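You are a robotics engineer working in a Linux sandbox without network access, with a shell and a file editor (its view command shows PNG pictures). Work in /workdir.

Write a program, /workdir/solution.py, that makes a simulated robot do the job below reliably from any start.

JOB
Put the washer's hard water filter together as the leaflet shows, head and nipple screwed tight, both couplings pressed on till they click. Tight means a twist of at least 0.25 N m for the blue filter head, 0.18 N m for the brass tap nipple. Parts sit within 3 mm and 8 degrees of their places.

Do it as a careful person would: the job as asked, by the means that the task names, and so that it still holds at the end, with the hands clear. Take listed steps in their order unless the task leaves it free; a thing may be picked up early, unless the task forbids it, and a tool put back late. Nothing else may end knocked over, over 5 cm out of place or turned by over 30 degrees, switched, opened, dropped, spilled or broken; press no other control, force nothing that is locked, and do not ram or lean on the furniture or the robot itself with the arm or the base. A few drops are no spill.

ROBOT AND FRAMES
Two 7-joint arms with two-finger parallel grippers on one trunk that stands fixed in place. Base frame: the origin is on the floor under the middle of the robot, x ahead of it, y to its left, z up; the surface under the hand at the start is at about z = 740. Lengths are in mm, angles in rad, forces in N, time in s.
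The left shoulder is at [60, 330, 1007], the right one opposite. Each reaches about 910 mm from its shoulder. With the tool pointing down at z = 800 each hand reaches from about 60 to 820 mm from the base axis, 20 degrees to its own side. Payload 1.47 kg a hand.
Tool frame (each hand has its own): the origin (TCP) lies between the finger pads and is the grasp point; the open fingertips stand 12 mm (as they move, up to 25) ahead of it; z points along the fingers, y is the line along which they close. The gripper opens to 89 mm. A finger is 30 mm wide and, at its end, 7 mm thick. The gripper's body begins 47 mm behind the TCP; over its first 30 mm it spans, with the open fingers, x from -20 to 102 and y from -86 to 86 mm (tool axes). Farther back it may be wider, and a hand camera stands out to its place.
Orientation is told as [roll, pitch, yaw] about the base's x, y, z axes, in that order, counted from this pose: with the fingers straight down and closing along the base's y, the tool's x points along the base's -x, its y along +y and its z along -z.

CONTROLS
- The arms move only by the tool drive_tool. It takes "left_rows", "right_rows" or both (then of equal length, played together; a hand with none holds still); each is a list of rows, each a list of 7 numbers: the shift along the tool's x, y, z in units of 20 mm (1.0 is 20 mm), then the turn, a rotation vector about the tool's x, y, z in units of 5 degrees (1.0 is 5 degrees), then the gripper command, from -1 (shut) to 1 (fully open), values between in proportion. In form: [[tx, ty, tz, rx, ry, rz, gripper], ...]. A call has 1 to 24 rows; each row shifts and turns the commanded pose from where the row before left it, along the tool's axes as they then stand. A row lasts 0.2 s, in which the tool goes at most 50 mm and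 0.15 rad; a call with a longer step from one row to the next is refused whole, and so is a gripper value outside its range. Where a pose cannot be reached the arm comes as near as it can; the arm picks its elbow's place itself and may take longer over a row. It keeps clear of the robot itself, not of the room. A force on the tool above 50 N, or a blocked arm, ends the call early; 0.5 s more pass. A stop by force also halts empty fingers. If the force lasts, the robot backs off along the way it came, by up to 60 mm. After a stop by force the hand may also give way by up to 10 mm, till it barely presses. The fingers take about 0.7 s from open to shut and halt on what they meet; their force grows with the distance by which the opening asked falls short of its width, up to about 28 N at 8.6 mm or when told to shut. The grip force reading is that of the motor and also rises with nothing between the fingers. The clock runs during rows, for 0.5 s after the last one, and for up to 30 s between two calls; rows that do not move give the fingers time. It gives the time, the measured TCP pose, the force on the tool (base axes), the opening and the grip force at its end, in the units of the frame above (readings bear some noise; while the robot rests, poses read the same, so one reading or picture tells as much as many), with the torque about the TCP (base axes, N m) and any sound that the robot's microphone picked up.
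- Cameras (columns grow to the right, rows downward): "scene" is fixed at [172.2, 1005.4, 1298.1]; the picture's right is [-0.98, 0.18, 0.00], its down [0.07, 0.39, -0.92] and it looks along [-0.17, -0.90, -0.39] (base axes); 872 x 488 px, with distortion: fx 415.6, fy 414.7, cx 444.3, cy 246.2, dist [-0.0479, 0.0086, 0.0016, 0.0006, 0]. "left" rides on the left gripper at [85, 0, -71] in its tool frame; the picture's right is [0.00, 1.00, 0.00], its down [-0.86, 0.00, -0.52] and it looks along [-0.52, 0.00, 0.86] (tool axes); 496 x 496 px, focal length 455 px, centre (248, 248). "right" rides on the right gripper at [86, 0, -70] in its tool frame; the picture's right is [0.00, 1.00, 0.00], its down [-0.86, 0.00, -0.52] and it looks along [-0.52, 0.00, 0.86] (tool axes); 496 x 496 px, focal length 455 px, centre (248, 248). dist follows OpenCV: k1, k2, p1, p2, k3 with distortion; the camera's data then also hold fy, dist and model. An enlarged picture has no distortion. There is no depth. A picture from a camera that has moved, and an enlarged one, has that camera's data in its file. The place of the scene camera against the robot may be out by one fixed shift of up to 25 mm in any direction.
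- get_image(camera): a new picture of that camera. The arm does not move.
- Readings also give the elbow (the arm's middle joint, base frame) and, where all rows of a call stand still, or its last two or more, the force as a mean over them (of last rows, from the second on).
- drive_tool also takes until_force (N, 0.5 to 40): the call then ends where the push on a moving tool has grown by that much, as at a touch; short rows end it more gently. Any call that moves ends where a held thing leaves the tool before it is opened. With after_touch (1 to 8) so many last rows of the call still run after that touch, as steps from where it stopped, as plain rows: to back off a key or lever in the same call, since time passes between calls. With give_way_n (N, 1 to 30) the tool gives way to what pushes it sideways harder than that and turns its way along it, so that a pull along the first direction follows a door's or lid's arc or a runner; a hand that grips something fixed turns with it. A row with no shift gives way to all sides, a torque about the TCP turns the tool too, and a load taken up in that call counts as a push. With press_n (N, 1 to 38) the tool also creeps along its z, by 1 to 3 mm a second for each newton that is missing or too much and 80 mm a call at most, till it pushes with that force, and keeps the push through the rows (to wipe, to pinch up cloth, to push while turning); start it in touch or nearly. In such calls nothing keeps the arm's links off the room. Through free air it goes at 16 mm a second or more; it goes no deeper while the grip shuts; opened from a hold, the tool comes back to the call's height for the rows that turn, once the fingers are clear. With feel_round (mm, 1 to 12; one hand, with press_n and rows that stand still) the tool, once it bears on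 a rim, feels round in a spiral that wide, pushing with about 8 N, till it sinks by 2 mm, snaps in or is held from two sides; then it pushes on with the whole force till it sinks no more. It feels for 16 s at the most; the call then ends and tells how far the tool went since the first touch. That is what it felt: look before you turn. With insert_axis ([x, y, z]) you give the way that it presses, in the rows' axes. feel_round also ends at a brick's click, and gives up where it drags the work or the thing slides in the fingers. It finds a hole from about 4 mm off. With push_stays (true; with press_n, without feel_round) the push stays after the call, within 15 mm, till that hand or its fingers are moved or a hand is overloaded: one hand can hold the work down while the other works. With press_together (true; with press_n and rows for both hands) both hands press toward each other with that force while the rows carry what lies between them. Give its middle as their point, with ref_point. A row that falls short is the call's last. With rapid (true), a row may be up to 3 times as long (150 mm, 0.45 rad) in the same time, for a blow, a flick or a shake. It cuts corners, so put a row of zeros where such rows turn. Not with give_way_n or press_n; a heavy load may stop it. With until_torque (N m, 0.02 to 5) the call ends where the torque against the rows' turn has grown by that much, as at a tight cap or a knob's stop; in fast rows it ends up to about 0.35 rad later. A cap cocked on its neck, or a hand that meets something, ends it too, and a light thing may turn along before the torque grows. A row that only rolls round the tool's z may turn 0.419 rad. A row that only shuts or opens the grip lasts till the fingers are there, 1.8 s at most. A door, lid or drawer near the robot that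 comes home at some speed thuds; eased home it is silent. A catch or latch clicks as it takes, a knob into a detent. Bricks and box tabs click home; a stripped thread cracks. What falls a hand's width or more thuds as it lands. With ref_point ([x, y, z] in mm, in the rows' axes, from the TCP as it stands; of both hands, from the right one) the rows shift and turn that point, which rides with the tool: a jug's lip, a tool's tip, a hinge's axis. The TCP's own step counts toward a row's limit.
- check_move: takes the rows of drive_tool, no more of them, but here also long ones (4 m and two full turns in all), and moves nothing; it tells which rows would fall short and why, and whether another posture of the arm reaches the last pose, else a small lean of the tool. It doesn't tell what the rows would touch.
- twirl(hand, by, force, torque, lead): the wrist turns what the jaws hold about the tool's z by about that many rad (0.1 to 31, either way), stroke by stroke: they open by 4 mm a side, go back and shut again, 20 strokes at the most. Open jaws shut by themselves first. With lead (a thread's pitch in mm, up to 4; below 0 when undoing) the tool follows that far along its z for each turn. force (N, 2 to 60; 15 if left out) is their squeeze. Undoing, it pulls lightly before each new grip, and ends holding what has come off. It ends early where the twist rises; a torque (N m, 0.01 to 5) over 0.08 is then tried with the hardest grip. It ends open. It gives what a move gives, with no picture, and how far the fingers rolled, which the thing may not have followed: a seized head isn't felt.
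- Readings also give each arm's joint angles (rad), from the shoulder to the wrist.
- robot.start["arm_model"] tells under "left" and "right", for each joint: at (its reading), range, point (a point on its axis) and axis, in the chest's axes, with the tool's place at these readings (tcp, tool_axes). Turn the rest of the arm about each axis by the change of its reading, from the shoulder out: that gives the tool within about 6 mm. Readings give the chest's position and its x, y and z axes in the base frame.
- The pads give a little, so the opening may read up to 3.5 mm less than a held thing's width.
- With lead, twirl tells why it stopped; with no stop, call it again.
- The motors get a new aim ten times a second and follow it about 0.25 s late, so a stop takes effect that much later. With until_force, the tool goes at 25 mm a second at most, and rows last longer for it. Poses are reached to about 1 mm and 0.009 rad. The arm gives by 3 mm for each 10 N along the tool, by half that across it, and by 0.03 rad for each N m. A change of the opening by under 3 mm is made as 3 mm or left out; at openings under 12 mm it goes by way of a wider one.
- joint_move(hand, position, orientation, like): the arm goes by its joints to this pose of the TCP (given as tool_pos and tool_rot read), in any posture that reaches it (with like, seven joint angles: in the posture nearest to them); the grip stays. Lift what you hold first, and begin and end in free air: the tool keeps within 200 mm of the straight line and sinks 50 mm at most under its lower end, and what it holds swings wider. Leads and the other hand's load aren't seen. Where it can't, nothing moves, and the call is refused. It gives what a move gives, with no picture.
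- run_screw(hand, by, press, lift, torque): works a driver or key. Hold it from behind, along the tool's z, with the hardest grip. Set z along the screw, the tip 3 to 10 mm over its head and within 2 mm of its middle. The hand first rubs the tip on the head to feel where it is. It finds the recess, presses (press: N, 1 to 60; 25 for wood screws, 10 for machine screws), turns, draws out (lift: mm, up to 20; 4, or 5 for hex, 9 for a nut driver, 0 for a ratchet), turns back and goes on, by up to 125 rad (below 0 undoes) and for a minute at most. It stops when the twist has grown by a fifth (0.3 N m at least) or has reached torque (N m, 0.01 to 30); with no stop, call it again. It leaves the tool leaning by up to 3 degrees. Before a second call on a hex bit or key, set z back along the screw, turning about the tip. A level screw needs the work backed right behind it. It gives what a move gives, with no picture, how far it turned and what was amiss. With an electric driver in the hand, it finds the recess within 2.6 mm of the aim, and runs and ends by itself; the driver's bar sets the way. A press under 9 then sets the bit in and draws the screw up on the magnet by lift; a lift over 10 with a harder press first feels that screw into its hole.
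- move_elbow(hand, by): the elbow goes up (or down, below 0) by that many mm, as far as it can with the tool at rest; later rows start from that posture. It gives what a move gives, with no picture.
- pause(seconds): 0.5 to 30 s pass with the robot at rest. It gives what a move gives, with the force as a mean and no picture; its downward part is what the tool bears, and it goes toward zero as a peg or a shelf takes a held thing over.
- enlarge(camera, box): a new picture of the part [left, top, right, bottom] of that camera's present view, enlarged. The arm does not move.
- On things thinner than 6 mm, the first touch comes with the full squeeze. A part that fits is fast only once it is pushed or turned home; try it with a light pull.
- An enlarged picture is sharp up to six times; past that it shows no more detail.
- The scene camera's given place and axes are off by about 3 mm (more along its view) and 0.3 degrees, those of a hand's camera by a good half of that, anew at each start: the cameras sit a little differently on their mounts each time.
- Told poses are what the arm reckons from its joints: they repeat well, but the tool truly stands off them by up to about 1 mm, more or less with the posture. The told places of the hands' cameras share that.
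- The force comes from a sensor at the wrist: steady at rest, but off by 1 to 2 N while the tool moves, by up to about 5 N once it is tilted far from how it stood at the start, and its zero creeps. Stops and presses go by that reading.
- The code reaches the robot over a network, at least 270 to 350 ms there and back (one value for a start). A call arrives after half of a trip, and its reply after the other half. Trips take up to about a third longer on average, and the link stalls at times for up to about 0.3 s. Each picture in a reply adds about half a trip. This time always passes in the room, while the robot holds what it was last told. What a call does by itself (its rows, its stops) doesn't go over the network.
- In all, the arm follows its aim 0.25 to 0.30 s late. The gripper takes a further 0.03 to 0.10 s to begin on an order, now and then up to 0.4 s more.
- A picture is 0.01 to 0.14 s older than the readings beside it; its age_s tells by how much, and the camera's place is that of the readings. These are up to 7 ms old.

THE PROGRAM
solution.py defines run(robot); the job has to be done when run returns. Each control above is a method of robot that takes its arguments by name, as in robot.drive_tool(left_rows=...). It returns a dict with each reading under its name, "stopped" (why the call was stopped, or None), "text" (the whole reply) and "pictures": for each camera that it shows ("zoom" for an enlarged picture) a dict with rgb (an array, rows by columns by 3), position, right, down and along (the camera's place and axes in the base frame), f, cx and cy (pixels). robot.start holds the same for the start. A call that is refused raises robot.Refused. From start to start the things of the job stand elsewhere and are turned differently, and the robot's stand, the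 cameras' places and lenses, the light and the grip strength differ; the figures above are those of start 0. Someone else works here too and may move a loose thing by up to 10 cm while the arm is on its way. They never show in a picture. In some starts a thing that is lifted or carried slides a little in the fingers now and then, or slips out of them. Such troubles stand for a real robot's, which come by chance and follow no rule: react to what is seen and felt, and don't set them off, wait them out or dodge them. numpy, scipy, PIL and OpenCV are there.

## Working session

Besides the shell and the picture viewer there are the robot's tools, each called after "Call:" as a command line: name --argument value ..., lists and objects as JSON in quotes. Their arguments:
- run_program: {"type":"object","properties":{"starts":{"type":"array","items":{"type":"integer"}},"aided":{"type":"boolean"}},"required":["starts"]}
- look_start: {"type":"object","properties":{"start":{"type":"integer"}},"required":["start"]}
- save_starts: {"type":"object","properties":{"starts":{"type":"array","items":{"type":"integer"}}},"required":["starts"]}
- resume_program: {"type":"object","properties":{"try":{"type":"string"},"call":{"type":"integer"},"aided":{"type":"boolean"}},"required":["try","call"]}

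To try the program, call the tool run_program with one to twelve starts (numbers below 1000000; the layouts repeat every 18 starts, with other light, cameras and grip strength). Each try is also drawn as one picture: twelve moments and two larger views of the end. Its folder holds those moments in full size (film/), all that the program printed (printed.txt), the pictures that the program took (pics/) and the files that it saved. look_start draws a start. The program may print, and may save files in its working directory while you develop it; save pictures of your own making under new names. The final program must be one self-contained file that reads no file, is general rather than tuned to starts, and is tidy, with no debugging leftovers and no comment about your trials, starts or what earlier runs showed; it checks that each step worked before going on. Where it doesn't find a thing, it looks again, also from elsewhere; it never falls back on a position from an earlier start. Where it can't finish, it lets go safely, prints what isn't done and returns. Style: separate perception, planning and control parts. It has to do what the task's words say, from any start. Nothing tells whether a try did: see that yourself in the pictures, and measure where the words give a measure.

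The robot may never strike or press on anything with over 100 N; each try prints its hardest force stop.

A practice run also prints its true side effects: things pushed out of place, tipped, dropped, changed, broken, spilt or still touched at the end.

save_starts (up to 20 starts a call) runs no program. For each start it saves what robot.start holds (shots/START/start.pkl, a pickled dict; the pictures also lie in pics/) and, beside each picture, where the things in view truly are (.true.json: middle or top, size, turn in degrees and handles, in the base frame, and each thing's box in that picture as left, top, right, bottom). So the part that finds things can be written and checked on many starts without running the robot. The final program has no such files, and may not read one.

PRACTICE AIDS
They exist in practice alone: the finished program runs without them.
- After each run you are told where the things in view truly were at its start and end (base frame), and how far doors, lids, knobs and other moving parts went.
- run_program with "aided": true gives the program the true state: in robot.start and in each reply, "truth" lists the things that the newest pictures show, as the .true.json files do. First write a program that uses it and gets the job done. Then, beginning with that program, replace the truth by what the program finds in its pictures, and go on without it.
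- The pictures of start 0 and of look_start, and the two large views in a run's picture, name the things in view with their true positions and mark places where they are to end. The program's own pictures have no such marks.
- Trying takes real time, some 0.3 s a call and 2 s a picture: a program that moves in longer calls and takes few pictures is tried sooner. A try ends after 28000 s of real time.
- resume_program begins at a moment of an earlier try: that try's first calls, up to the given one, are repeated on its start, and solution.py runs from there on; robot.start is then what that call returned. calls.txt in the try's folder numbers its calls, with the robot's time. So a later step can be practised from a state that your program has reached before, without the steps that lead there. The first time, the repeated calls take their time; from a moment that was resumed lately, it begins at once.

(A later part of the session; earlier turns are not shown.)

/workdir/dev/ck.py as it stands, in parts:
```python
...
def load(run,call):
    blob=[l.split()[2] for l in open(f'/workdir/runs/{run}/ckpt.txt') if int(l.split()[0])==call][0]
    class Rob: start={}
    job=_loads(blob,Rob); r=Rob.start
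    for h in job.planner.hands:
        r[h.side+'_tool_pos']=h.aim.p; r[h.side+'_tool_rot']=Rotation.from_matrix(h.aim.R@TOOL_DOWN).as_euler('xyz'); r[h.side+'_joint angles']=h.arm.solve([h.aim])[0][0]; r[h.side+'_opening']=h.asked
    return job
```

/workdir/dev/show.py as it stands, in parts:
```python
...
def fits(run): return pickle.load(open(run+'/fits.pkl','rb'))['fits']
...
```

```bash
cd /workdir; cat dev/trace.py; cat /tmp/expF.py; cat dev/show.py; ls runs | tail -30
```

```text
# ---------------- dev trace ----------------
import pickle as _pk, time as _tm, traceback as _tb, json as _js
np.set_printoptions(precision=1, suppress=True, linewidth=200)
_L = open("log.txt", "w"); _S = {"n": 0, "pic": 0, "truth": {}, "fits": [], "depth": 0, "clock": 0}
_TN = {'steel strainer': STRAINER, 'white pleated cartridge': WHITE_CARTRIDGE, 'green divider': DIVIDER, 'orange descaler cartridge': ORANGE_CARTRIDGE, 'black sealing ring': RING, 'blue filter head': HEAD, 'red screen washer': WASHER, 'brass tap nipple': NIPPLE, 'yellow hose coupling': YELLOW_COUPLING, 'grey hose coupling': GREY_COUPLING, 'clear filter bowl': BOWL}
def _log(*a):
    print(f"{_S['n']:4d} {_S['clock']:6.1f}", *a, file=_L, flush=True)
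_call = Link.call
def _traced(self, control, **k):
    try:
        r = _call(self, control, **k)
    except Trouble as e:
        _log("REFUSED", control, k.get("hand"), np.array(k.get("position", 0)), np.array(k.get("orientation", 0)) / DEG, np.array(k.get("like", 0)), str(e)[24:]); raise
    _S["n"] += 1; _S["clock"] = r.get("clock", _S["clock"])
    if control in ("get_image", "enlarge"):
        _S["pic"] += 1
        t = r.get("truth") or []
        t = t["things"] if isinstance(t, dict) else t
        _S["truth"] = {_TN[x["name"]]: x for x in t if x["name"] in _TN}
        return r
    side = k.get("hand") or ("left" if "left_rows" in k else "right")
    extra = [l for l in r["text"].split("\n") if l and not l.startswith(("left_", "right_", "chest", "clock", "head pan", "left joints", "right joints"))]
    rows = k.get(side + "_rows"); R = Rotation.from_euler("xyz", r[side + "_tool_rot"]).as_matrix() @ TOOL_DOWN
    what = f"rows{len(rows)} g{(rows[-1][6] + 1) * 44.5:.0f}" + "".join(f" {a[6]}{v:.2g}" for a, v in k.items() if a.startswith("until")) if rows else control[:5]
    dq = f" dq{np.abs(np.array(k['like']) - r[side + '_joint angles']).max():.2f}" if "like" in k else ""
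    _log("   ", side[0].upper(), what, r[side + "_tool_pos"], f"h{heading_of(R[:, 0]) / DEG:.0f} l{angle_between(-R[:, 2], UP) / DEG:.0f}{dq}", "F", r[side + "_wrist_force"], "T", r[side + "_wrist_torque"], "o", r[side + "_opening"], " | ".join(e[:18] if e.startswith("stopped in row") and "as was asked" in e else e[:170] for e in extra))
    return r
Link.call = _traced
_vinit = View.__init__
def _vi(self, picture, lens, tool, opening, focus):
    self.rec = dict(pic=_S["pic"], mount=(lens.mount.p, lens.mount.R), cast=lens.cast, error=lens.error, calibrated=lens.calibrated, opening=opening, focus=focus, covers=None)
    self.truth = _S["truth"]; _vinit(self, picture, lens, tool, opening, focus); self.rec["covers"] = []; self.rec["shift"] = camera_pose(picture).p - self.told.p; self.rec["resid"] = (lens.offsets[-1], turn_between(tool.R, self.tool.R), tool.R)
View.__init__ = _vi
_vc = View.cover
def _cover(self, points, margin=0.0):
    if self.rec["covers"] is not None: self.rec["covers"].append((points, margin))
    _vc(self, points, margin)
View.cover = _cover
def _flat(t): return (t.part.name, t.pose.p, t.pose.R, t.match)
def _wrapfit(name):
    f = globals()[name]
    def g(view, thing, *a):
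        _S["depth"] += 1
        try: out = f(view, thing, *a)
        finally: _S["depth"] -= 1
        if _S["depth"]: return out
        w, b = out, thing
        if name == "fit_in_hand": w, b = (Thing(t.part, view.tool @ t.pose) for t in (out, thing))
        part = BOWL if out.part in (FLANGE, SPIGOT, ROD) else out.part
        t = view.truth.get(part); note = ""
        if t:
            c = np.array(t["centre"], float); m = w.middle
            if part is BOWL:
                c = c + (36 if out.part is SPIGOT else -20) * level(t["yaw"] * DEG); c[2] = m[2]
            note = f"err {m - c} true tilt {t['tilt']}" + (f" yaw {t['yaw']}" if part is BOWL else "")
        _log(f"  {name} p{view.rec['pic']} {out.part.name} m{out.match:.2f} at {w.middle} tilt {w.tilt / DEG:.1f} h{w.heading / DEG:.0f} moved {w.middle - b.middle}", note)
        _S["fits"].append(dict(view.rec, fn=name, thing=_flat(thing), args=() if name == "identify" else a, out=_flat(out), truth=t))
        return out
    globals()[name] = g
for _n in ("identify", "recheck", "fit_landmark", "fit_in_hand", "fit_height", "fit_ring"): _wrapfit(_n)
def _show(x):
    if isinstance(x, Step): return x.part.name
    if isinstance(x, Part): return x.name
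    if isinstance(x, Hand): return x.side
    if isinstance(x, Thing): return f"{x.part.name}@{x.middle} t{x.tilt / DEG:.0f} h{x.heading / DEG:.0f}"
    if isinstance(x, Grasp): return f"{x.hand.side} {x.load.part.name} cost {x.cost:.1f}"
    return ""
def _wrapm(cls, name):
    f = getattr(cls, name)
    def g(self, *a):
        _log(f"{name.upper()}", *map(_show, a))
        try: return f(self, *a)
        except Trouble as e:
            if not getattr(e, "told", 0): _log("TROUBLE", type(e).__name__, e); e.told = 1
            raise
    setattr(cls, name, g)
for _c, _ns in ((Job, "fit station_bowl make_room"), (Worker, "take set_down seat screw steady_bowl make_safe press_again tamp smooth_down take_off"), (Scout, "survey inspect")):
    for _n in _ns.split(): _wrapm(_c, _n)
_cal = Lens.calibrate
def _calib(self, s):
    r = _cal(self, s); _log("CALIBRATED", f"{r:.2f}", self.error[:3], self.error[3:] * 1000); return r
Lens.calibrate = _calib
# checkpoints
import io as _io, base64 as _b64, zlib as _zl
def _named():
    d = {k: v for k, v in globals().items() if isinstance(v, (Part, Step)) or (isinstance(v, type) and v.__module__ == Job.__module__)}
    d.update({f"step{i}": s for i, s in enumerate(LEAFLET)}); return d
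def _dumps(job):
    ids = {id(v): k for k, v in _named().items()}; ids[id(job.planner.hands[0].link.robot)] = "robot"; ids[id(job.planner.hands[0].link.reading)] = "reading"
    ids[id(job.world.room.cells)] = "cells"; ids[id(job.world.room.colours)] = "colours"
    class P(_pk.Pickler):
        def persistent_id(self, o): return ids.get(id(o))
    f = _io.BytesIO(); P(f).dump(job); return _b64.b64encode(_zl.compress(f.getvalue())).decode()
def _loads(blob, robot):
    d = dict(_named(), robot=robot, reading=robot.start, cells=Room().cells, colours=[])
    class U(_pk.Unpickler):
        def persistent_load(self, k): return d[k]
    return U(_io.BytesIO(_zl.decompress(_b64.b64decode(blob)))).load()
def _ckpt(cls, name):
    f = getattr(cls, name)
    def g(self, *a):
        if _S.get("job"): open("ckpt.txt", "a").write(f"{_S['n']} {name} {_dumps(_S['job'])}\n")
        return f(self, *a)
    setattr(cls, name, g)
for _c, _n in ((Job, "fit"), (Worker, "seat"), (Worker, "screw")): _ckpt(_c, _n)
_pi = Scout.peer_in
def _peer(self, step):
    out = _pi(self, step); t = _S["truth"].get(step.part); _log("PEER", step.part.name, out, t and (t["centre"], t["tilt"])); return out
Scout.peer_in = _peer
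_sr = shows_ribs
def shows_ribs(view, strainer):
    pixels = np.round(view.project(strainer.pose.apply(Solid.around(15.0, 2.8, np.arange(0, 360, 4) * DEG)))).astype(int)
    _log(f"  ribs p{view.rec['pic']} {np.median(np.abs(np.diff(view.tone[..., 1][tuple(np.clip(pixels, 0, len(view.tone) - 1).T[::-1])]))):.2f}"); return _sr(view, strainer)
_ps = paint_share
def paint_share(v, p, k):
    r = _ps(v, p, k); _S["depth"] or _log(f"  paint p{v.rec['pic']} {PAINTS[k]} {r:.2f}"); return r
_BLOB = None; _EXP = None
def run(robot):
    if _BLOB:
        job = _loads(_BLOB, robot); globals()["_RESUMED"] = 1; Scout.survey = lambda self: None; _S["n"] = _N0; job.__dict__.setdefault("fetches", Counter())
    else: job = _MAKE(robot) if "_MAKE" in globals() else Job(robot)
    job.TRIES = _TRIES; _S["job"] = None
    try:
        if _EXP: _EXP(job)
        else:
            _S["job"] = job
            job.run()
    except Exception:
        _log("CRASH", _tb.format_exc()); print(_tb.format_exc()[-900:])
    r = job.world.room
    _log("END", len(job.done), f"cpu {_tm.process_time():.0f}")
    _pk.dump(dict(fits=_S["fits"], room=(r.near, r.wall, r.back, r.clutter)), open("fits.pkl", "wb"))
def _EXP(job):
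    _S["job"]=job
    job.persist(job.scout.survey); P=job.planner
    def capsize(part,tilt):
        thing=job.scout.locate(part)
        if not thing.upright: return
        grasps=P.ranked([g for hand in P.hands for g in corner_grasps(hand,thing,np.array([45,60,64])*DEG)])
        kinds={(g.hand,round(g.pose.R[2,0],2)):g for g in reversed(grasps)}
        g,gf=P._best_move(list(kinds.values()),lambda hand:P._resting_goals(hand,part,thing.middle,np.array([-tilt])*DEG),"capsize")
        job.worker.take(g); job.worker.set_down(g.hand,P.landing(g.hand,gf)); job.world.forget(part)
    for part,tilt in ((STRAINER,102),(DIVIDER,102),(HEAD,102)):
        try: capsize(part,tilt)
        except Trouble as t: print("capsize",part.name,t); job.tidy(job.worker.make_safe)
    Scout.survey=lambda s:None
    job.run()
LEAFLET_ALL=LEAFLET
_fit=Job.fit
def _f(self,step):
    if step is LEAFLET[_STOP]: self.TRIES=0; raise Trouble("stop")
    return _fit(self,step)
Job.fit=_f
_STOP=6
"""show.py run pics... [-s size] [-c cols] [-n no overlay]"""
import pickle,argparse,os
exec(open('/workdir/dev/pt.py').read())
PARTS={p.name:p for p in list(globals().values()) if isinstance(p,Part)}
def picfiles(run): return [None]+[f for f in sorted(glob.glob(f'{run}/pics/*.png')) if not os.path.basename(f).startswith('000_')]
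def unflat(t): return Thing(PARTS[t[0]],Pose(t[1],t[2]),t[3])
def fits(run): return pickle.load(open(run+'/fits.pkl','rb'))['fits']
def review(run,rec,files=None):
    L=Lens.__new__(Lens); L.mount=Pose(*rec['mount']); L.cast=rec['cast']; L.error=rec['error']; L.calibrated=rec['calibrated']
    L.pose_in=lambda p,t: camera_pose(p).shifted(-rec.get('shift',np.zeros(3)))
    v=View(load((files or picfiles(run))[rec['pic']]),L,None,rec['opening'],rec['focus'])
    for pts,m in rec['covers']: v.cover(pts,m)
    return v
def world(v,rec,key='out'):
    t=unflat(rec[key]); return Thing(t.part,v.tool@t.pose,t.match) if rec['fn']=='fit_in_hand' else t
def sheet(ims,cols,size,labels=None):
    rows=(len(ims)+cols-1)//cols; S=np.zeros((rows*size,cols*size,3),np.uint8)
    for i,im in enumerate(ims):
        im=cv2.resize(im,(size,size),interpolation=cv2.INTER_AREA)
        if labels: cv2.putText(im,labels[i],(3,13),0,.45,(255,255,0),1)
        S[i//cols*size:][:size,i%cols*size:][:,:size]=im
    Image.fromarray(S).save('/tmp/a.png')
if __name__=='__main__':
    a=argparse.ArgumentParser(); a.add_argument('run'); a.add_argument('p',nargs='+'); a.add_argument('-s',type=int,default=400); a.add_argument('-c',type=int,default=4); a.add_argument('-n',action='store_true'); a=a.parse_args()
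    ims=[];labs=[]; run=a.run
    for p in a.p:
        if not p.isdigit(): run=p; continue
        run=glob.glob(f'/workdir/runs/{run}')[0] if not run.startswith('/') else run
        F=picfiles(run); r=[r for r in fits(run) if r['pic']==int(p)]
        if r:
            v=review(run,r[-1],F); ims.append(overlay(v,[] if a.n else [world(v,r[-1])])); labs.append(f"p{p} {r[-1]['out'][0]} {r[-1]['out'][3]:.2f}")
        else: ims.append(load(F[int(p)])['rgb']); labs.append(f'p{p}')
    sheet(ims,min(a.c,len(ims)),a.s,labs)
041_start239
041_start240
041_start241
041_start242
041_start243
041_start244
041_start245
041_start246
041_start247
042_start248
042_start249
042_start250
042_start251
042_start252
042_start253
042_start254
042_start255
042_start256
042_start257
042_start258
042_start259
044_start254
045_start254
046_start255
047_start1
047_start12
047_start2
047_start4
047_start7
047_start9
```

```bash
cd /workdir; d=$(ls -d runs/047_start1 2>/dev/null || ls -d runs/047*1 | head -1); echo $d; head -c 7000 $d/printed.txt
```

```text
runs/047_start1
Trying again: no clear way for the left hand.
Trying again: no clear way for the left hand.
While clearing up: no way to put the steel strainer down.
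Trying again: no way to handle the white cartridge.
Trying again: no way to handle the white cartridge.
Trying again: no way to handle the white cartridge.
Trying again: no way to handle the white cartridge.
Trying again: no way to handle the white cartridge.
Trying again: no way to handle the white cartridge.
Trying again: no way to handle the white cartridge.
Trying again: no way to handle the white cartridge.
Giving up: too many tries.
Not fitted: white cartridge, green divider, orange cartridge, sealing ring, filter head, screen washer, tap nipple, yellow coupling, grey coupling.
```

```bash
cd /workdir; for s in 1 2 12; do echo == $s; grep -n -v "^ *[0-9]* *[0-9.]*     [LR] " runs/047_start$s/log.txt | head -32 | cut -c1-210; done
```

```text
== 1
1:   0    0.0 SURVEY
4:   4    3.9   identify p2 orange cartridge m0.90 at [451.6 108.1 753. ] tilt 0.0 h-0 moved [ 0.1 -0.1 -0. ] err [ 3.6  3.1 -0. ] true tilt 0
5:   5    3.9   identify p3 steel strainer m0.84 at [479.2 218.3 746. ] tilt 180.0 h-0 moved [ 1.2 -0.1  0. ] err [-177.8  358.3    0. ] true tilt 0
6:   6    3.9   identify p4 filter bowl m0.78 at [423.1 -43.6 791. ] tilt 0.0 h119 moved [-0.3 -0.2 -0. ] err [3.4 2.9 0. ] true tilt 0 yaw 119.0
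7:   7    3.9   identify p5 screen washer m0.80 at [566.  -88.3 747. ] tilt 0.0 h-0 moved [ 0.  -0.1 -0. ] err [ 5.   3.7 -0. ] true tilt 0
8:   8    3.9   identify p6 filter head m0.64 at [ 525.4 -152.6  755.5] tilt 0.0 h-0 moved [ 0.1 -0.1  0. ] err [4.4 3.4 0.5] true tilt 0
9:   9    3.9   identify p7 sealing ring m0.80 at [557.9  57.8 755.5] tilt 0.0 h-0 moved [ 0.8 -0.6 -0. ] err [3.9 3.8 0.5] true tilt 0
10:  10    3.9   identify p8 white cartridge m0.61 at [767.4 112.  758.5] tilt 88.2 h90 moved [ 1.  -0.1 -0. ] err [301.4 -98.    0.5] true tilt 0
11:  11    3.9   identify p9 white cartridge m0.53 at [440.3 -78.5 758.5] tilt 89.5 h45 moved [-12.3  -8.7   6.5] err [ -25.7 -288.5    0.5] true tilt 0
12:  12    3.9   identify p10 tap nipple m0.31 at [ 395.6 -162.1  755.9] tilt 71.0 h-118 moved [ 2.1 -1.5  0. ] err [5.6 4.9 1.9] true tilt 92
13:  13    3.9   identify p11 white cartridge m0.46 at [237.9  87.2 758.5] tilt 91.9 h1 moved [ 7.5 -7.5  6.5] err [-228.1 -122.8    0.5] true tilt 0
17:  18   32.0   identify p13 green divider m0.83 at [ 402.9 -304.5  746. ] tilt 0.0 h-0 moved [ 0.4 -0.2 -0. ] err [-2.1  4.5 -0. ] true tilt 0
18:  19   32.0   identify p14 yellow coupling m0.80 at [ 486.7 -320.5  752. ] tilt 102.0 h-105 moved [0.2 0.4 0. ] err [-2.3  5.5 -0. ] true tilt 102
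19:  20   32.0   identify p15 tap nipple m0.75 at [ 387.2 -162.5  754. ] tilt 94.4 h-121 moved [-0.2  0.3 -0. ] err [-2.8  4.5  0. ] true tilt 92
20:  21   32.0   identify p16 grey coupling m0.67 at [ 611.3 -235.1  752. ] tilt 100.1 h-86 moved [ 0.4 -0.   0. ] err [-3.7  5.9 -0. ] true tilt 100
24:  27   57.7   identify p19 steel strainer m0.82 at [ 655.3 -134.9  746. ] tilt 0.0 h-0 moved [-0.5  0.1 -0. ] err [-1.7  5.1 -0. ] true tilt 0
25:  28   57.7   identify p20 white cartridge m0.60 at [ 741.8 -272.   758.5] tilt 91.9 h84 moved [-0.   0.3 -0. ] err [ 275.8 -482.     0.5] true tilt 0
26:  28   57.7 TAKE right green divider cost 34.6
29:  31   78.0   recheck p21 green divider m0.84 at [ 402.9 -310.6  746. ] tilt 0.0 h-0 moved [ 0.  -6.1 -0. ] err [-2.1 -1.6 -0. ] true tilt 0
34:  35   86.7 SET_DOWN right green divider@[ 580.  -340.   757.9] t102 h-120
36:  36   88.3 REFUSED joint_move right [ 592.5 -318.3  794.7] [   0.  -38. -120.] [ 0.2  0.8  0.   1.5 -0.5  1.4 -0.6] it found no way there; nothing moved
38:  37   89.8 REFUSED joint_move right [ 592.5 -318.3  794.7] [   0.  -38. -120.] [ 0.2  0.8  0.   1.5 -0.5  1.4 -0.6] it found no way there; nothing moved
44:  42  102.7 TAKE left filter head cost 26.6
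48:  46  111.4   recheck p22 filter head m0.81 at [ 520.7 -152.8  755.5] tilt 0.0 h-0 moved [-4.7 -0.3 -0. ] err [-0.3  3.2  0.5] true tilt 0
53:  50  121.1 SET_DOWN left filter head@[580.  180.  767.5] t102 h-120
55:  51  122.5 REFUSED joint_move left [586.3 190.9 802.8] [  -0.  -42. -120.] [0.  0.7 0.  1.6 0.6 1.3 0.7] it found no way there; nothing moved
61:  56  135.3 FIT steel strainer
62:  56  135.3 STATION_BOWL
63:  56  135.3 TAKE left filter bowl cost 2.9
66:  59  140.1   recheck p23 filter bowl m0.73 at [419.4 -47.8 791. ] tilt 0.0 h119 moved [-3.6 -4.2 -0. ] err [-0.3 -1.3  0. ] true tilt 0 yaw 119.0
71:  63  148.5 SET_DOWN left filter bowl@[440. -40. 791.] t0 h75
80:  72  167.0   recheck p24 filter bowl m0.69 at [440.9 -39.8 791. ] tilt 0.0 h74 moved [ 0.9  0.2 -0. ] err [0.4 0.5 0. ] true tilt 0 yaw 74.0
== 2
1:   0    0.0 SURVEY
5:   5    5.5   identify p2 orange cartridge m0.90 at [633.7 181.3 753. ] tilt 0.0 h-0 moved [-0.6 -0.1  0. ] err [-0.3 -3.7  0. ] true tilt 0
6:   6    5.5   identify p3 steel strainer m0.87 at [401.   -0.2 746. ] tilt 180.0 h-0 moved [  5.9  -5.1 -12. ] err [-220.    30.8    0. ] true tilt 0
7:   7    5.5   identify p4 green divider m0.85 at [518.3  34.1 746. ] tilt 0.0 h-0 moved [-0.3 -0.1 -0. ] err [ 0.3 -1.9 -0. ] true tilt 0
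8:   8    5.5   identify p5 screen washer m0.81 at [547.6 -70.4 747. ] tilt 0.0 h-0 moved [-0.1 -0.1 -0. ] err [-1.4 -1.4 -0. ] true tilt 0
9:   9    5.5   identify p6 white cartridge m0.63 at [768.3  84.8 758.5] tilt 90.3 h92 moved [ 0.1 -0.2 -0. ] err [373.3  78.8   0.5] true tilt 0
10:  10    5.5   identify p7 sealing ring m0.79 at [609.9  73.7 755.5] tilt 0.0 h-0 moved [ 0.  -0.2 -0. ] err [-0.1 -3.3  0.5] true tilt 0
11:  11    5.5   identify p8 grey coupling m0.68 at [393.7 -89.7 751.9] tilt 100.5 h-152 moved [-0.1 -0.2 -0. ] err [-0.3 -0.7 -0.1] true tilt 100
12:  12    5.5   identify p9 tap nipple m0.48 at [677.5 -74.7 754.1] tilt 92.8 h83 moved [ 5.4 -6.4  0.2] err [-1.5 -1.7  0.1] true tilt 92
13:  13    5.5   identify p10 white cartridge m0.60 at [236.  298.8 758.5] tilt 92.8 h-2 moved [-2.8  4.9 -9. ] err [-159.   292.8    0.5] true tilt 0
14:  14    5.5   identify p11 white cartridge m0.52 at [236.1 234.2 758.5] tilt 90.5 h6 moved [-1.8 -7.5 -9. ] err [-158.9  228.2    0.5] true tilt 0
15:  15    5.5   identify p12 white cartridge m0.56 at [238.9 330.1 758.5] tilt 91.8 h-1 moved [-2.7 -7.5 -9. ] err [-156.1  324.1    0.5] true tilt 0
19:  20   51.2   identify p14 filter head m0.81 at [ 673.2 -245.8  755.5] tilt 0.0 h-0 moved [-0.2  0.  -0. ] err [-4.8  4.2  0.5] true tilt 0
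20:  21   51.2   identify p15 yellow coupling m0.85 at [ 499.1 -341.7  751.9] tilt 101.6 h24 moved [-0.4 -0.3 -0. ] err [-1.9  4.3 -0.1] true tilt 102
21:  22   51.2   identify p16 filter bowl m0.76 at [ 486.9 -222.9  791. ] tilt 0.0 h-99 moved [-0.3  0.1 -0. ] err [-2.5  2.3  0. ] true tilt 0 yaw -97.0
22:  23   51.2   identify p17 tap nipple m0.70 at [674.3 -70.4 754.1] tilt 92.3 h86 moved [-0.5  0.2 -0. ] err [-4.7  2.6  0.1] true tilt 92
23:  24   51.2   identify p18 white cartridge m0.48 at [ 814.9 -307.3  758.5] tilt 95.8 h79 moved [ 3.4 -0.8 -0. ] err [ 419.9 -313.3    0.5] true tilt 0
26:  28   72.0   identify p20 white cartridge m0.58 at [ 518.  -206.9  758.5] tilt 90.1 h112 moved [-4.  -0.9  0. ] err [ 123.  -212.9    0.5] true tilt 0
28:  31   80.3   identify p22 steel strainer m0.82 at [618.7 -30.8 746. ] tilt 0.0 h-0 moved [-0.4 -0.7 -0. ] err [-2.3  0.2 -0. ] true tilt 0
29:  32   80.3   identify p23 white cartridge m0.52 at [ 816.  -304.2  758.5] tilt 93.4 h88 moved [ 1.6 -0.3 -0. ] err [ 421.  -310.2    0.5] true tilt 0
30:  32   80.3 TAKE right green divider cost 28.2
33:  35   97.9   recheck p24 green divider m0.82 at [517.8  35.9 746. ] tilt 0.0 h0 moved [-0.5  1.7 -0. ] err [-0.2 -0.1 -0. ] true tilt 0
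37:  38  104.9 TROUBLE Trouble the fingers missed the green divider
38:  38  104.9 MAKE_SAFE
41:  40  109.4 TAKE right filter head cost 26.8
45:  44  116.0   recheck p25 filter head m0.75 at [ 676.9 -248.8  755.5] tilt 0.0 h-0 moved [ 3.8 -3.  -0. ] err [-1.1  1.2  0.5] true tilt 0
50:  48  125.2 SET_DOWN right filter head@[ 640.  -340.   767.5] t102 h-90
52:  49  126.7 REFUSED joint_move right [ 640.  -327.6  802.7] [  0. -42. -90.] [ 0.2  0.7  0.   1.6 -0.8  1.2 -0.9] it found no way there; nothing moved
54:  50  128.3 REFUSED joint_move right [ 640.  -327.6  802.7] [  0. -42. -90.] [ 0.2  0.7  0.   1.6 -0.8  1.2 -0.9] it found no way there; nothing moved
55:  50  128.3 REFUSED joint_move right [ 640.  -327.6  835. ] [  0. -42. -90.] [ 0.3  0.7  0.   1.6 -0.8  1.2 -0.9] it found no way there; nothing moved
57:  51  130.3 REFUSED joint_move right [ 640.  -327.6  802.7] [  0. -42. -90.] [ 0.2  0.7  0.   1.6 -0.8  1.2 -0.9] it found no way there; nothing moved
59:  52  132.1 REFUSED joint_move right [ 640.  -327.6  802.7] [  0. -42. -90.] [ 0.2  0.7  0.   1.6 -0.8  1.2 -0.9] it found no way there; nothing moved
== 12
1:   0    0.0 SURVEY
4:   4    7.1   identify p2 steel strainer m0.84 at [553.2  57.5 746. ] tilt 0.0 h0 moved [-0.7 -0.1 -0. ] err [-2.8  2.5 -0. ] true tilt 0
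5:   5    7.1   identify p3 steel strainer m0.91 at [461.   21.9 746. ] tilt 180.0 h-0 moved [-0.4  0.4  0. ] err [-95.  -33.1   0. ] true tilt 0
6:   6    7.1   identify p4 green divider m0.85 at [436.6 -43.9 746. ] tilt 0.0 h0 moved [-0.3  0.3 -0. ] err [-2.4  3.1 -0. ] true tilt 0
7:   7    7.1   identify p5 grey coupling m0.62 at [ 430.4 -110.5  751.9] tilt 99.5 h-9 moved [-0.1 -0.4 -0. ] err [-2.6  3.5 -0.1] true tilt 100
8:   8    7.1   identify p6 sealing ring m0.79 at [555.2 -83.1 755.5] tilt 0.0 h0 moved [-0.3 -0.3 -0. ] err [-2.8  3.9  0.5] true tilt 0
9:   9    7.1   identify p7 white cartridge m0.67 at [724.2  26.4 758.5] tilt 96.9 h89 moved [-0.6  0.4 -0. ] err [269.2   3.4   0.5] true tilt 0
10:  10    7.1   identify p8 white cartridge m0.59 at [234.7 302.1 758.5] tilt 92.1 h0 moved [-13.3  11.1  -9. ] err [-220.3  279.1    0.5] true tilt 0
11:  11    7.1   identify p9 white cartridge m0.46 at [232.1 196.4 758.5] tilt 91.4 h7 moved [ -1.8 -11.7  -9. ] err [-222.9  173.4    0.5] true tilt 0
15:  16   38.4   identify p11 orange cartridge m0.92 at [ 658.1 -244.4  753. ] tilt 0.0 h0 moved [-0.2  0.1 -0. ] err [-0.9  1.6 -0. ] true tilt 0
16:  17   38.4   identify p12 steel strainer m0.83 at [554.8  56.7 746. ] tilt 0.0 h0 moved [-0.9 -0.4 -0. ] err [-1.2  1.7 -0. ] true tilt 0
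17:  18   38.4   identify p13 yellow coupling m0.83 at [ 518.3 -172.2  752. ] tilt 99.4 h53 moved [-0.4 -0.3  0. ] err [-0.7  1.8 -0. ] true tilt 100
18:  19   38.4   identify p14 filter bowl m0.75 at [ 509.7 -318.   791. ] tilt 0.0 h99 moved [-0.6  0.4 -0. ] err [-1.4  1.7  0. ] true tilt 0 yaw 99.0
19:  20   38.4   identify p15 grey coupling m0.64 at [ 431.5 -111.6  752. ] tilt 99.7 h-7 moved [-0.4  0.5  0. ] err [-1.5  2.4 -0. ] true tilt 100
20:  21   38.4   identify p16 screen washer m0.57 at [ 374.9 -406.6  747. ] tilt 0.0 h-0 moved [ 0.1 -0.2 -0. ] err [-1.1  2.4 -0. ] true tilt 0
21:  22   38.4   identify p17 filter head m0.47 at [ 495.  -271.   761.5] tilt 136.1 h-54 moved [-0.3 -0.1 -0. ] err [  7.  177.    6.5] true tilt 0
22:  23   38.4   identify p18 filter head m0.43 at [ 480.9 -438.2  755.5] tilt 180.0 h-0 moved [ 0.4 -0.5 -0. ] err [-7.1  9.8  0.5] true tilt 0
23:  24   38.4   identify p19 grey coupling m0.38 at [ 749.5 -117.7  751.9] tilt 101.4 h1 moved [ 11.3  -2.8 -15.6] err [316.5  -3.7  -0.1] true tilt 100
26:  28   68.3   identify p21 filter head m0.85 at [ 487.3 -445.8  755.5] tilt 0.0 h-0 moved [-0.  0.  0.] err [-0.7  2.2  0.5] true tilt 0
27:  29   68.3   identify p22 screen washer m0.83 at [ 375.2 -406.9  747. ] tilt 0.0 h0 moved [ 0.  -0.1 -0. ] err [-0.8  2.1 -0. ] true tilt 0
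28:  30   68.3   identify p23 tap nipple m0.76 at [ 608.1 -507.9  754. ] tilt 91.0 h135 moved [-0.1 -0.2 -0. ] err [-0.9  2.1  0. ] true tilt 92
29:  31   68.3   identify p24 white cartridge m0.56 at [ 553.9 -312.8  758.5] tilt 89.8 h90 moved [0.3 0.5 0. ] err [  98.9 -335.8    0.5] true tilt 0
31:  33   83.9 TAKE left green divider cost 28.8
35:  37   96.6   recheck p26 green divider m0.86 at [436.7 -45.5 746. ] tilt 0.0 h0 moved [ 0.2 -1.7 -0. ] err [-2.3  1.5 -0. ] true tilt 0
38:  39   99.6 TROUBLE Trouble the fingers met something on their way to the green divider
39:  39   99.6 MAKE_SAFE
42:  41  104.0 TAKE right filter head cost 32.6
46:  45  111.7   recheck p27 filter head m0.70 at [ 496.3 -448.3  755.5] tilt 0.0 h-0 moved [ 9.1 -2.5 -0. ] err [ 8.3 -0.3  0.5] true tilt 0
47:  45  111.7 TROUBLE Replan 
48:  45  111.7 MAKE_SAFE
51:  47  116.7 FIT steel strainer
52:  47  116.7 STATION_BOWL
```

```bash
cd /workdir; for s in 4 7 9; do echo == $s; grep -v "^ *[0-9]* *[0-9.]*     [LR] " runs/047_start$s/log.txt | grep -E "(identify|recheck).*(strainer|head)|TROUBLE" | cut -c1-170 | awk 'NR<=34'; done
```

```text
== 4
   7    7.2   identify p5 steel strainer m0.61 at [ 606.7 -169.8  746. ] tilt 0.0 h0 moved [-0.3  0.4 -0. ] err [-2.3 -1.8 -0. ] true tilt 0
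  16   33.0   identify p11 steel strainer m0.82 at [ 607.  -167.1  746. ] tilt 0.0 h0 moved [-1.1 -0.1 -0. ] err [-2.   0.9 -0. ] true tilt 0
  20   33.0   identify p15 filter head m0.57 at [ 507.7 -434.1  755.5] tilt 0.0 h0 moved [-0.1  0.7 -0. ] err [-2.3  2.9  0.5] true tilt 0
  21   33.0   identify p16 filter head m0.46 at [ 588.6 -307.5  761.5] tilt 137.6 h13 moved [-0.   0.6  0. ] err [ 78.6 129.5   6.5] true tilt 0
  25   62.8   identify p18 filter head m0.85 at [ 508.9 -434.7  755.5] tilt 0.0 h-0 moved [ 0.4  0.1 -0. ] err [-1.1  2.3  0.5] true tilt 0
  31   89.0   recheck p21 steel strainer m0.72 at [ 606.3 -168.6  746. ] tilt 0.0 h-0 moved [-0.7 -1.5 -0. ] err [-2.7 -0.6 -0. ] true tilt 0
  39  105.1 TROUBLE NoWay no clear way for the right hand
  61  160.7   recheck p23 filter head m0.81 at [ 508.1 -437.6  755.5] tilt 0.0 h0 moved [-0.8 -3.  -0. ] err [-1.9 -0.6  0.5] true tilt 0
  97  232.7   recheck p30 steel strainer m0.69 at [ 619.5 -120.1  746. ] tilt 0.0 h-0 moved [-0.5 -0.1 -0. ] 
 153  333.4 TROUBLE NoWay no clear way for the left hand
 170  365.8 TROUBLE NoWay no clear way for the left hand
 186  394.8 TROUBLE NoWay no clear way for the left hand
 197  420.6 TROUBLE Trouble the fingers met something on their way to the green divider
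 294  595.9   identify p72 filter head m0.88 at [588.8 116.2 755.5] tilt 180.0 h0 moved [-0.7 -0.   0. ] err [-1.2 -0.8 -0.5] true tilt 180
 297  605.9   recheck p73 filter head m0.60 at [590.2 116.7 755.5] tilt 180.0 h-0 moved [ 1.4  0.5 -0. ] err [ 0.2 -0.3 -0.5] true tilt 180
 309  632.6   recheck p75 filter head m0.00 at [660.3 180.  767.5] tilt 90.0 h-88 moved [ 0.3 -0.  -0. ] err [-79.7  72.   11.5] true tilt 180
 309  632.6 TROUBLE Trouble the filter head is not where it was
 315  642.8   identify p77 filter head m0.79 at [738.1 106.5 755.5] tilt 180.0 h-0 moved [-0.3  0.  -0. ] err [-1.9 -1.5 -0.5] true tilt 180
 318  654.2   recheck p78 filter head m0.78 at [739.5 107.5 755.5] tilt 180.0 h-0 moved [ 1.4  1.  -0. ] err [-0.5 -0.5 -0.5] true tilt 180
 331  683.7   recheck p80 filter head m0.25 at [665.4 171.4 761.5] tilt 134.4 h-37 moved [ 5.4 -8.6 -6. ] err [ 3.4 28.4  5.5] true tilt 180
 331  683.7 TROUBLE Trouble the filter head is not where it was
 337  693.4   identify p82 filter head m0.88 at [661.1 142.1 755.5] tilt 180.0 h0 moved [-0.7  0.2  0. ] err [-0.9 -0.9 -0.5] true tilt 180
 340  700.0   recheck p83 filter head m0.80 at [661.9 143.6 755.5] tilt 180.0 h0 moved [0.8 1.5 0. ] err [-0.1  0.6 -0.5] true tilt 180
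 354  735.6   recheck p85 filter head m0.39 at [ 636.5 -110.5  761.5] tilt 136.8 h-165 moved [16.5  9.5 -6. ] err [ 4.5 58.5  0.5] true tilt 132
 354  735.6 TROUBLE Trouble the filter head is not where it was
 360  747.8   identify p87 filter head m0.82 at [ 631.9 -168.9  761.4] tilt 129.3 h138 moved [-0.2  0.3 -0.1] err [-0.1  0.1  0.4] true tilt 132
 363  758.8   recheck p88 filter head m0.78 at [ 630.7 -168.5  761.2] tilt 128.3 h137 moved [-1.2  0.4 -0.2] err [-1.3  0.5  0.2] true tilt 132
 376  786.1   recheck p90 filter head m0.21 at [ 598.4 -234.4  761.5] tilt 135.8 h164 moved [-1.6  5.6 -6. ] err [ -1.6 -36.4   5.5] true tilt 180
 376  786.1 TROUBLE Trouble the filter head is not where it was
 382  795.8   identify p92 filter head m0.87 at [ 600.1 -198.4  755.5] tilt 180.0 h-0 moved [-0.4  0.  -0. ] err [ 0.1 -0.4 -0.5] true tilt 180
 385  803.4   recheck p93 filter head m0.79 at [ 600.3 -199.7  755.5] tilt 180.0 h-0 moved [ 0.2 -1.3 -0. ] err [ 0.3 -1.7 -0.5] true tilt 180
 402  840.7   recheck p95 filter head m0.22 at [ 600.3 -232.1  761.5] tilt 134.2 h163 moved [ 0.3  7.9 -6. ] err [ -2.7 -36.1   5.5] true tilt 180
 402  840.7 TROUBLE Trouble the filter head is not where it was
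 408  850.8   identify p97 filter head m0.89 at [ 602.9 -196.4  755.5] tilt 180.0 h0 moved [-0.3  0.1 -0. ] err [-0.1 -0.4 -0.5] true tilt 180
== 7
   4    7.3   identify p2 filter head m0.86 at [536.1  27.7 755.5] tilt 0.0 h0 moved [-0.1  0.1  0. ] err [-0.9 -2.3  0.5] true tilt 0
  16   39.9   identify p11 steel strainer m0.83 at [ 422.7 -181.5  746. ] tilt 180.0 h-0 moved [-0.9 -0.6 -0. ] err [-5.3  2.5 -0. ] true tilt 0
  19   39.9   identify p14 filter head m0.55 at [ 577.6 -115.8  761.5] tilt 134.9 h-17 moved [-13.    0.5   9.5] err [  40.6 -145.8    6.5] true tilt 0
  29   85.2   recheck p19 filter head m0.84 at [534.8  29.2 755.5] tilt 0.0 h-0 moved [-1.3  1.6 -0. ] err [-2.2 -0.8  0.5] true tilt 0
  72  176.1 TROUBLE NoWay no clear way for the left hand
  76  186.5   recheck p26 steel strainer m0.73 at [ 426.5 -183.3  746. ] tilt 0.0 h0 moved [ 3.8 -1.8 -0. ] err [-1.5  0.7 -0. ] true tilt 0
  76  186.5 TROUBLE Replan 
  90  213.8   recheck p32 steel strainer m0.89 at [ 427.4 -184.6  746. ] tilt 0.0 h0 moved [ 0.9 -1.3 -0. ] err [-0.6 -0.6 -0. ] true tilt 0
 134  297.4 TROUBLE NoWay no clear way for the right hand
 139  309.4 TROUBLE Replan 
 209  431.1   identify p59 filter head m0.89 at [471.1  93.8 755.5] tilt 180.0 h-0 moved [-0.5  0.2 -0. ] err [ 1.1 -0.2 -0.5] true tilt 180
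 213  444.9   recheck p60 filter head m0.74 at [469.4  94.7 755.5] tilt 180.0 h0 moved [-1.7  0.9  0. ] err [-0.6  0.7 -0.5] true tilt 180
 229  478.3   recheck p62 filter head m0.21 at [ 617.2 -135.   761.5] tilt 133.7 h165 moved [-2.8  5.  -6. ] err [ -2.8 -38.    5.5] true tilt 180
 229  478.3 TROUBLE Trouble the filter head is not where it was
 236  492.2   identify p64 filter head m0.86 at [619.  -96.5 755.5] tilt 180.0 h-0 moved [-0.7 -0.1  0. ] err [-1.   0.5 -0.5] true tilt 180
 239  499.4   recheck p65 filter head m0.78 at [620.  -97.8 755.5] tilt 180.0 h-0 moved [ 1.  -1.3  0. ] err [ 0.  -0.8 -0.5] true tilt 180
 249  516.8 TROUBLE NoWay no clear way for the right hand
 256  534.5   recheck p67 filter head m0.85 at [ 639.7 -319.8  755.5] tilt 179.9 h90 moved [-0.3  0.2 -0. ] 
 268  560.9   recheck p69 filter head m0.15 at [ 645.9 -335.9  767.5] tilt 88.5 h47 moved [  5.9 -15.9   0. ] err [13.9 32.1  6.5] true tilt 132
 268  560.9 TROUBLE Trouble the filter head is not where it was
 274  573.4   identify p71 filter head m0.77 at [ 630.8 -368.   761.5] tilt 132.6 h54 moved [ 0.7  0.2 -0. ] err [-1.2  0.   0.5] true tilt 132
 277  584.2   recheck p72 filter head m0.72 at [ 632.8 -366.9  761.5] tilt 132.0 h47 moved [2.  1.1 0. ] err [0.8 1.1 0.5] true tilt 132
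 290  610.0   recheck p74 filter head m0.19 at [ 623.  -305.   767.5] tilt 90.3 h-90 moved [-17.  15.  -0.] err [ 17.  -20.    6.5] true tilt 132
 290  610.0 TROUBLE Trouble the filter head is not where it was
 296  623.1   identify p76 filter head m0.79 at [ 606.5 -284.5  761.4] tilt 133.8 h-85 moved [ 0.   0.2 -0.1] err [0.5 0.5 0.4] true tilt 132
 296  623.1 TROUBLE NoWay no way to handle the filter head
 296  623.1 TROUBLE NoWay no way to handle the filter head
 296  623.1 TROUBLE NoWay no way to handle the filter head
 296  623.1 TROUBLE NoWay no way to handle the filter head
== 9
   5    4.0   identify p3 steel strainer m0.78 at [440.  102.9 746. ] tilt 180.0 h-0 moved [-0.  -0.9 -0. ] err [-8.  -1.1 -0. ] true tilt 0
  11    4.0   identify p9 filter head m0.44 at [ 600.  -136.5  755.5] tilt 180.0 h0 moved [-0.5  0.9 -0. ] err [-15.    9.5   0.5] true tilt 0
  14    4.0   identify p12 filter head m0.39 at [214.6 319.3 767.5] tilt 83.0 h176 moved [-0.5 -9.   0. ] err [-400.4  465.3   12.5] true tilt 0
  15    4.0   identify p13 filter head m0.35 at [213.7 243.3 767.5] tilt 86.0 h-176 moved [ 0.1 13.6 -0. ] err [-401.3  389.3   12.5] true tilt 0
  21   44.3   identify p16 filter head m0.82 at [ 612.4 -146.8  755.5] tilt 0.0 h0 moved [ 0.7 -0.1 -0. ] err [-2.6 -0.8  0.5] true tilt 0
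  48  118.6   recheck p23 filter head m0.75 at [ 613.2 -146.7  755.5] tilt 0.0 h0 moved [ 0.8  0.1 -0. ] err [-1.8 -0.7  0.5] true tilt 0
  64  157.3 TROUBLE Trouble stopped in row 3 (right hand): the held thing left the tool; the commanded pose is now the measured one
  66  165.2 TROUBLE Trouble the filter bowl has slipped
  67  171.2 TROUBLE Trouble the filter bowl has slipped
  93  221.9 TROUBLE Trouble the filter bowl is not where it was
 125  288.6   recheck p40 steel strainer m0.79 at [448.  103.4 746. ] tilt 0.0 h0 moved [ 8.   0.5 -0. ] err [-0.  -0.6 -0. ] true tilt 0
 125  288.6 TROUBLE Replan 
 129  297.3   recheck p41 steel strainer m0.64 at [447.4 103.5 746. ] tilt 0.0 h0 moved [-0.6  0.1 -0. ] err [-0.6 -0.5 -0. ] true tilt 0
 269  546.3   identify p76 filter head m0.86 at [ 646.2 -286.5  755.5] tilt 180.0 h0 moved [-0.   0.1 -0. ] err [-0.8 -0.5 -0.5] true tilt 180
 272  558.5   recheck p77 filter head m0.78 at [ 646.6 -284.8  755.5] tilt 180.0 h0 moved [ 0.3  1.6 -0. ] err [-0.4  1.2 -0.5] true tilt 180
 285  586.0   recheck p79 filter head m0.28 at [ 576.4 -280.5  755.5] tilt 0.0 h-0 moved [ -3.6  -0.5 -12. ] err [18.4 29.5 -0.5] true tilt 180
 285  586.0 TROUBLE Trouble the filter head is not where it was
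 291  598.6   identify p81 filter head m0.86 at [ 556.7 -309.6  755.5] tilt 180.0 h-0 moved [-0.1  0.2 -0. ] err [-1.3  0.4 -0.5] true tilt 180
 294  610.1   recheck p82 filter head m0.77 at [ 557.6 -308.7  755.5] tilt 180.0 h-0 moved [ 0.9  0.9 -0. ] err [-0.4  1.3 -0.5] true tilt 180
 307  639.6   recheck p84 filter head m0.20 at [ 547.8 -309.4  767.5] tilt 90.0 h75 moved [-12.2  -9.4   0. ] err [ 8.8 24.6 11.5] true tilt 180
 307  639.6 TROUBLE Trouble the filter head is not where it was
 313  652.9   identify p86 filter head m0.85 at [ 538.2 -333.9  755.5] tilt 180.0 h-0 moved [-0.2  0.  -0. ] err [-0.8  0.1 -0.5] true tilt 180
 316  664.5   recheck p87 filter head m0.78 at [ 539.6 -332.7  755.5] tilt 180.0 h-0 moved [ 1.4  1.2 -0. ] err [ 0.6  1.3 -0.5] true tilt 180
 329  694.0   recheck p89 filter head m0.21 at [ 533.4 -332.8  767.5] tilt 89.8 h60 moved [ -6.6 -12.8  -0. ] err [12.4 20.2 11.5] true tilt 180
 329  694.0 TROUBLE Trouble the filter head is not where it was
 335  707.3   identify p91 filter head m0.86 at [ 520.2 -353.1  755.5] tilt 180.0 h-0 moved [-0.1  0.1 -0. ] err [-0.8 -0.1 -0.5] true tilt 180
 338  718.8   recheck p92 filter head m0.77 at [ 521.2 -351.8  755.5] tilt 180.0 h-0 moved [ 1.   1.3 -0. ] err [ 0.2  1.2 -0.5] true tilt 180
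 350  746.6 TROUBLE NoWay no clear way for the left hand
 352  750.6   recheck p94 filter head m0.40 at [ 503.5 -319.5  767.5] tilt 89.1 h-1 moved [-16.5   0.5   0. ] err [25.5 -1.5 11.5] true tilt 180
 352  750.6 TROUBLE Trouble the filter head is not where it was
 358  761.3   identify p96 filter head m0.88 at [ 476.7 -317.9  755.5] tilt 180.0 h-0 moved [-0.2  0.2 -0. ] err [-1.3  0.1 -0.5] true tilt 180
 361  770.1   recheck p97 filter head m0.79 at [ 477.3 -317.5  755.5] tilt 180.0 h0 moved [0.6 0.4 0. ] err [-0.7  0.5 -0.5] true tilt 180
 374  795.9   recheck p99 filter head m0.21 at [ 609.5 -332.6  767.5] tilt 90.4 h60 moved [  9.5 -12.6  -0. ] err [ 8.5 31.4 11.5] true tilt 180
 374  795.9 TROUBLE Trouble the filter head is not where it was
```

```bash
cd /workdir; cat > /tmp/q1.py <<'E'
import pickle,glob,numpy as np,collections
T=collections.defaultdict(list);F=collections.defaultdict(list)
for run in sorted(glob.glob('runs/039_*')+glob.glob('runs/04[017]_*')):
    try: d=pickle.load(open(run+'/fits.pkl','rb'))
    except Exception as e: continue
    near,wall,back,cl=d['room']; YS=np.arange(-750,460,5.)
    best={}
    for r in d['fits']:
        if r['fn']!='identify': continue
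        n,p,R,m=r['out']; t=r['truth']
        ok=t is not None and np.hypot(*(np.array(t['centre'][:2])-p[:2]))<40
        if ok:
            if r['pic']<32: best[n]=max(best.get(n,0),m)
        elif m>0.5 and '047' not in run or m>.5 and n=='white cartridge': F[n].append((round(m,2),int(p[0]-near),int(p[1]-wall),int(np.interp(p[1],YS,back)-p[0])))
    for n,m in best.items(): T[n].append(m)
for n in T: print(n,len(T[n]),np.round(np.percentile(T[n],[0,10,50]),2))
for n in F: print(n,sorted(F[n],reverse=True)[:40])
E
python3 /tmp/q1.py; grep -n "REFUSED" runs/0{39,40,41}_*/log.txt | wc -l; sed -n 48,66p runs/047_start2/log.txt | cut -c1-190
```

```text
white cartridge 39 [0.71 0.75 0.87]
orange cartridge 42 [0.64 0.89 0.91]
filter bowl 42 [0.68 0.71 0.78]
sealing ring 42 [0.73 0.76 0.79]
green divider 42 [0.7  0.82 0.84]
tap nipple 42 [0.64 0.7  0.73]
steel strainer 42 [0.62 0.69 0.82]
filter head 42 [0.62 0.71 0.83]
screen washer 42 [0.69 0.78 0.81]
grey coupling 42 [0.58 0.61 0.67]
yellow coupling 42 [0.68 0.77 0.83]
white cartridge [(0.71, 411, 623, -8), (0.69, 409, 623, -6), (0.67, 437, 557, -5), (0.67, 396, 601, -4), (0.66, 444, 554, -7), (0.65, 466, 541, 1), (0.63, 461, 555, -15), (0.63, 441, 554, 2), (0.62, 453, 558, -1), (0.61, 490, 581, -12), (0.61, -38, 668, 1756), (0.6, 484, 580, -11), (0.6, 476, 579, -4), (0.6, 462, 197, -4), (0.6, -109, 786, 1781), (0.59, 462, 597, -10), (0.59, 461, 598, -13), (0.59, -110, 894, 1783), (0.58, 197, 263, 250), (0.57, 341, 261, 96), (0.57, -50, 212, 488), (0.56, 226, 261, 166), (0.56, -50, 728, 1767), (0.56, -106, 817, 1779), (0.55, -45, 176, 1617), (0.54, 386, 665, 1285), (0.54, 380, 662, 1286), (0.54, 191, 281, 331), (0.54, -111, 572, 564), (0.53, 150, 396, 312), (0.53, -108, 577, 566), (0.53, -121, 402, 594), (0.53, -125, 444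, 592), (0.52, 487, 165, -35), (0.52, 470, 536, -3), (0.52, 314, 354, 113), (0.52, 256, 348, 221), (0.52, -32, 577, 429), (0.52, -109, 719, 1781), (0.52, -170, 938, 643)]
tap nipple [(0.57, 151, 376, 276), (0.53, 152, 374, 274)]
194
  47  123.7     R rows1 g44 [672.0, -240.5, 766.1] h-60 l60 F [1.1, 0.5, -0.1] T [-0.09, 0.08, -0.18] o 54.5 
  48  125.2     R rows3 g44 [671.2, -239.9, 793.6] h-60 l60 F [1.2, 0.5, -0.9] T [-0.1, 0.04, -0.15] o 54.5 
  48  125.2 SET_DOWN right filter head@[ 640.  -340.   767.5] t102 h-90
  49  126.7     R joint [671.0, -240.2, 835.3] h-60 l60 dq0.02 F [1.3, 0.7, -1.1] T [-0.11, 0.04, -0.17] o 54.5 
  49  126.7 REFUSED joint_move right [ 640.  -327.6  802.7] [  0. -42. -90.] [ 0.2  0.7  0.   1.6 -0.8  1.2 -0.9] it found no way there; nothing moved
  50  128.3     R joint [670.8, -239.5, 874.1] h-60 l60 dq0.02 F [0.8, 1.0, -1.1] T [-0.14, 0.02, -0.16] o 54.5 
  50  128.3 REFUSED joint_move right [ 640.  -327.6  802.7] [  0. -42. -90.] [ 0.2  0.7  0.   1.6 -0.8  1.2 -0.9] it found no way there; nothing moved
  50  128.3 REFUSED joint_move right [ 640.  -327.6  835. ] [  0. -42. -90.] [ 0.3  0.7  0.   1.6 -0.8  1.2 -0.9] it found no way there; nothing moved
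  51  130.3     R joint [670.7, -240.1, 924.7] h-60 l60 dq0.01 F [1.2, 0.1, -0.4] T [0.01, 0.09, -0.13] o 54.5 
  51  130.3 REFUSED joint_move right [ 640.  -327.6  802.7] [  0. -42. -90.] [ 0.2  0.7  0.   1.6 -0.8  1.2 -0.9] it found no way there; nothing moved
  52  132.1     R joint [652.8, -243.1, 835.1] h-60 l60 dq0.03 F [1.3, 0.4, -1.1] T [-0.09, 0.07, -0.17] o 54.5 
  52  132.1 REFUSED joint_move right [ 640.  -327.6  802.7] [  0. -42. -90.] [ 0.2  0.7  0.   1.6 -0.8  1.2 -0.9] it found no way there; nothing moved
  53  134.0     R joint [671.2, -239.5, 985.4] h-60 l60 dq0.02 F [1.0, 0.7, -0.7] T [-0.08, 0.05, -0.15] o 54.5 
  53  134.0 REFUSED joint_move right [ 640.  -327.6  802.7] [  0. -42. -90.] [ 0.2  0.7  0.   1.6 -0.8  1.2 -0.9] it found no way there; nothing moved
  53  134.0 TROUBLE NoWay no clear way for the right hand
  53  134.0 MAKE_SAFE
  53  134.0 SET_DOWN right filter head@[ 640.  -340.   755.5] t0 h90
  54  136.1     R joint [639.9, -330.5, 793.8] h-90 l60 dq0.03 F [2.1, 0.9, -1.3] T [-0.16, 0.17, -0.26] o 54.5 
  55  138.2     R rows13 g44 f3.5 [639.3, -330.7, 773.9] h-90 l60 F [1.2, 0.7, -0.3] T [-0.12, 0.11, -0.17] o 54.5 stopped in row 4 (
```

```bash
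cd /workdir; ls runs/042_start257; cat runs/042_start257/printed.txt; grep -n -i -E "force|stop" runs/042_start257/calls.txt | head; head -5 runs/042_start257/calls.txt | cut -c1-200
```

```text
calls.txt
film
film.png
pics
printed.txt
solution.py
The filter is put together.
1 5.9 s joint_move
2 7.6 s joint_move
3 8.0 s get_image
4 11.9 s enlarge
5 13.1 s enlarge
```

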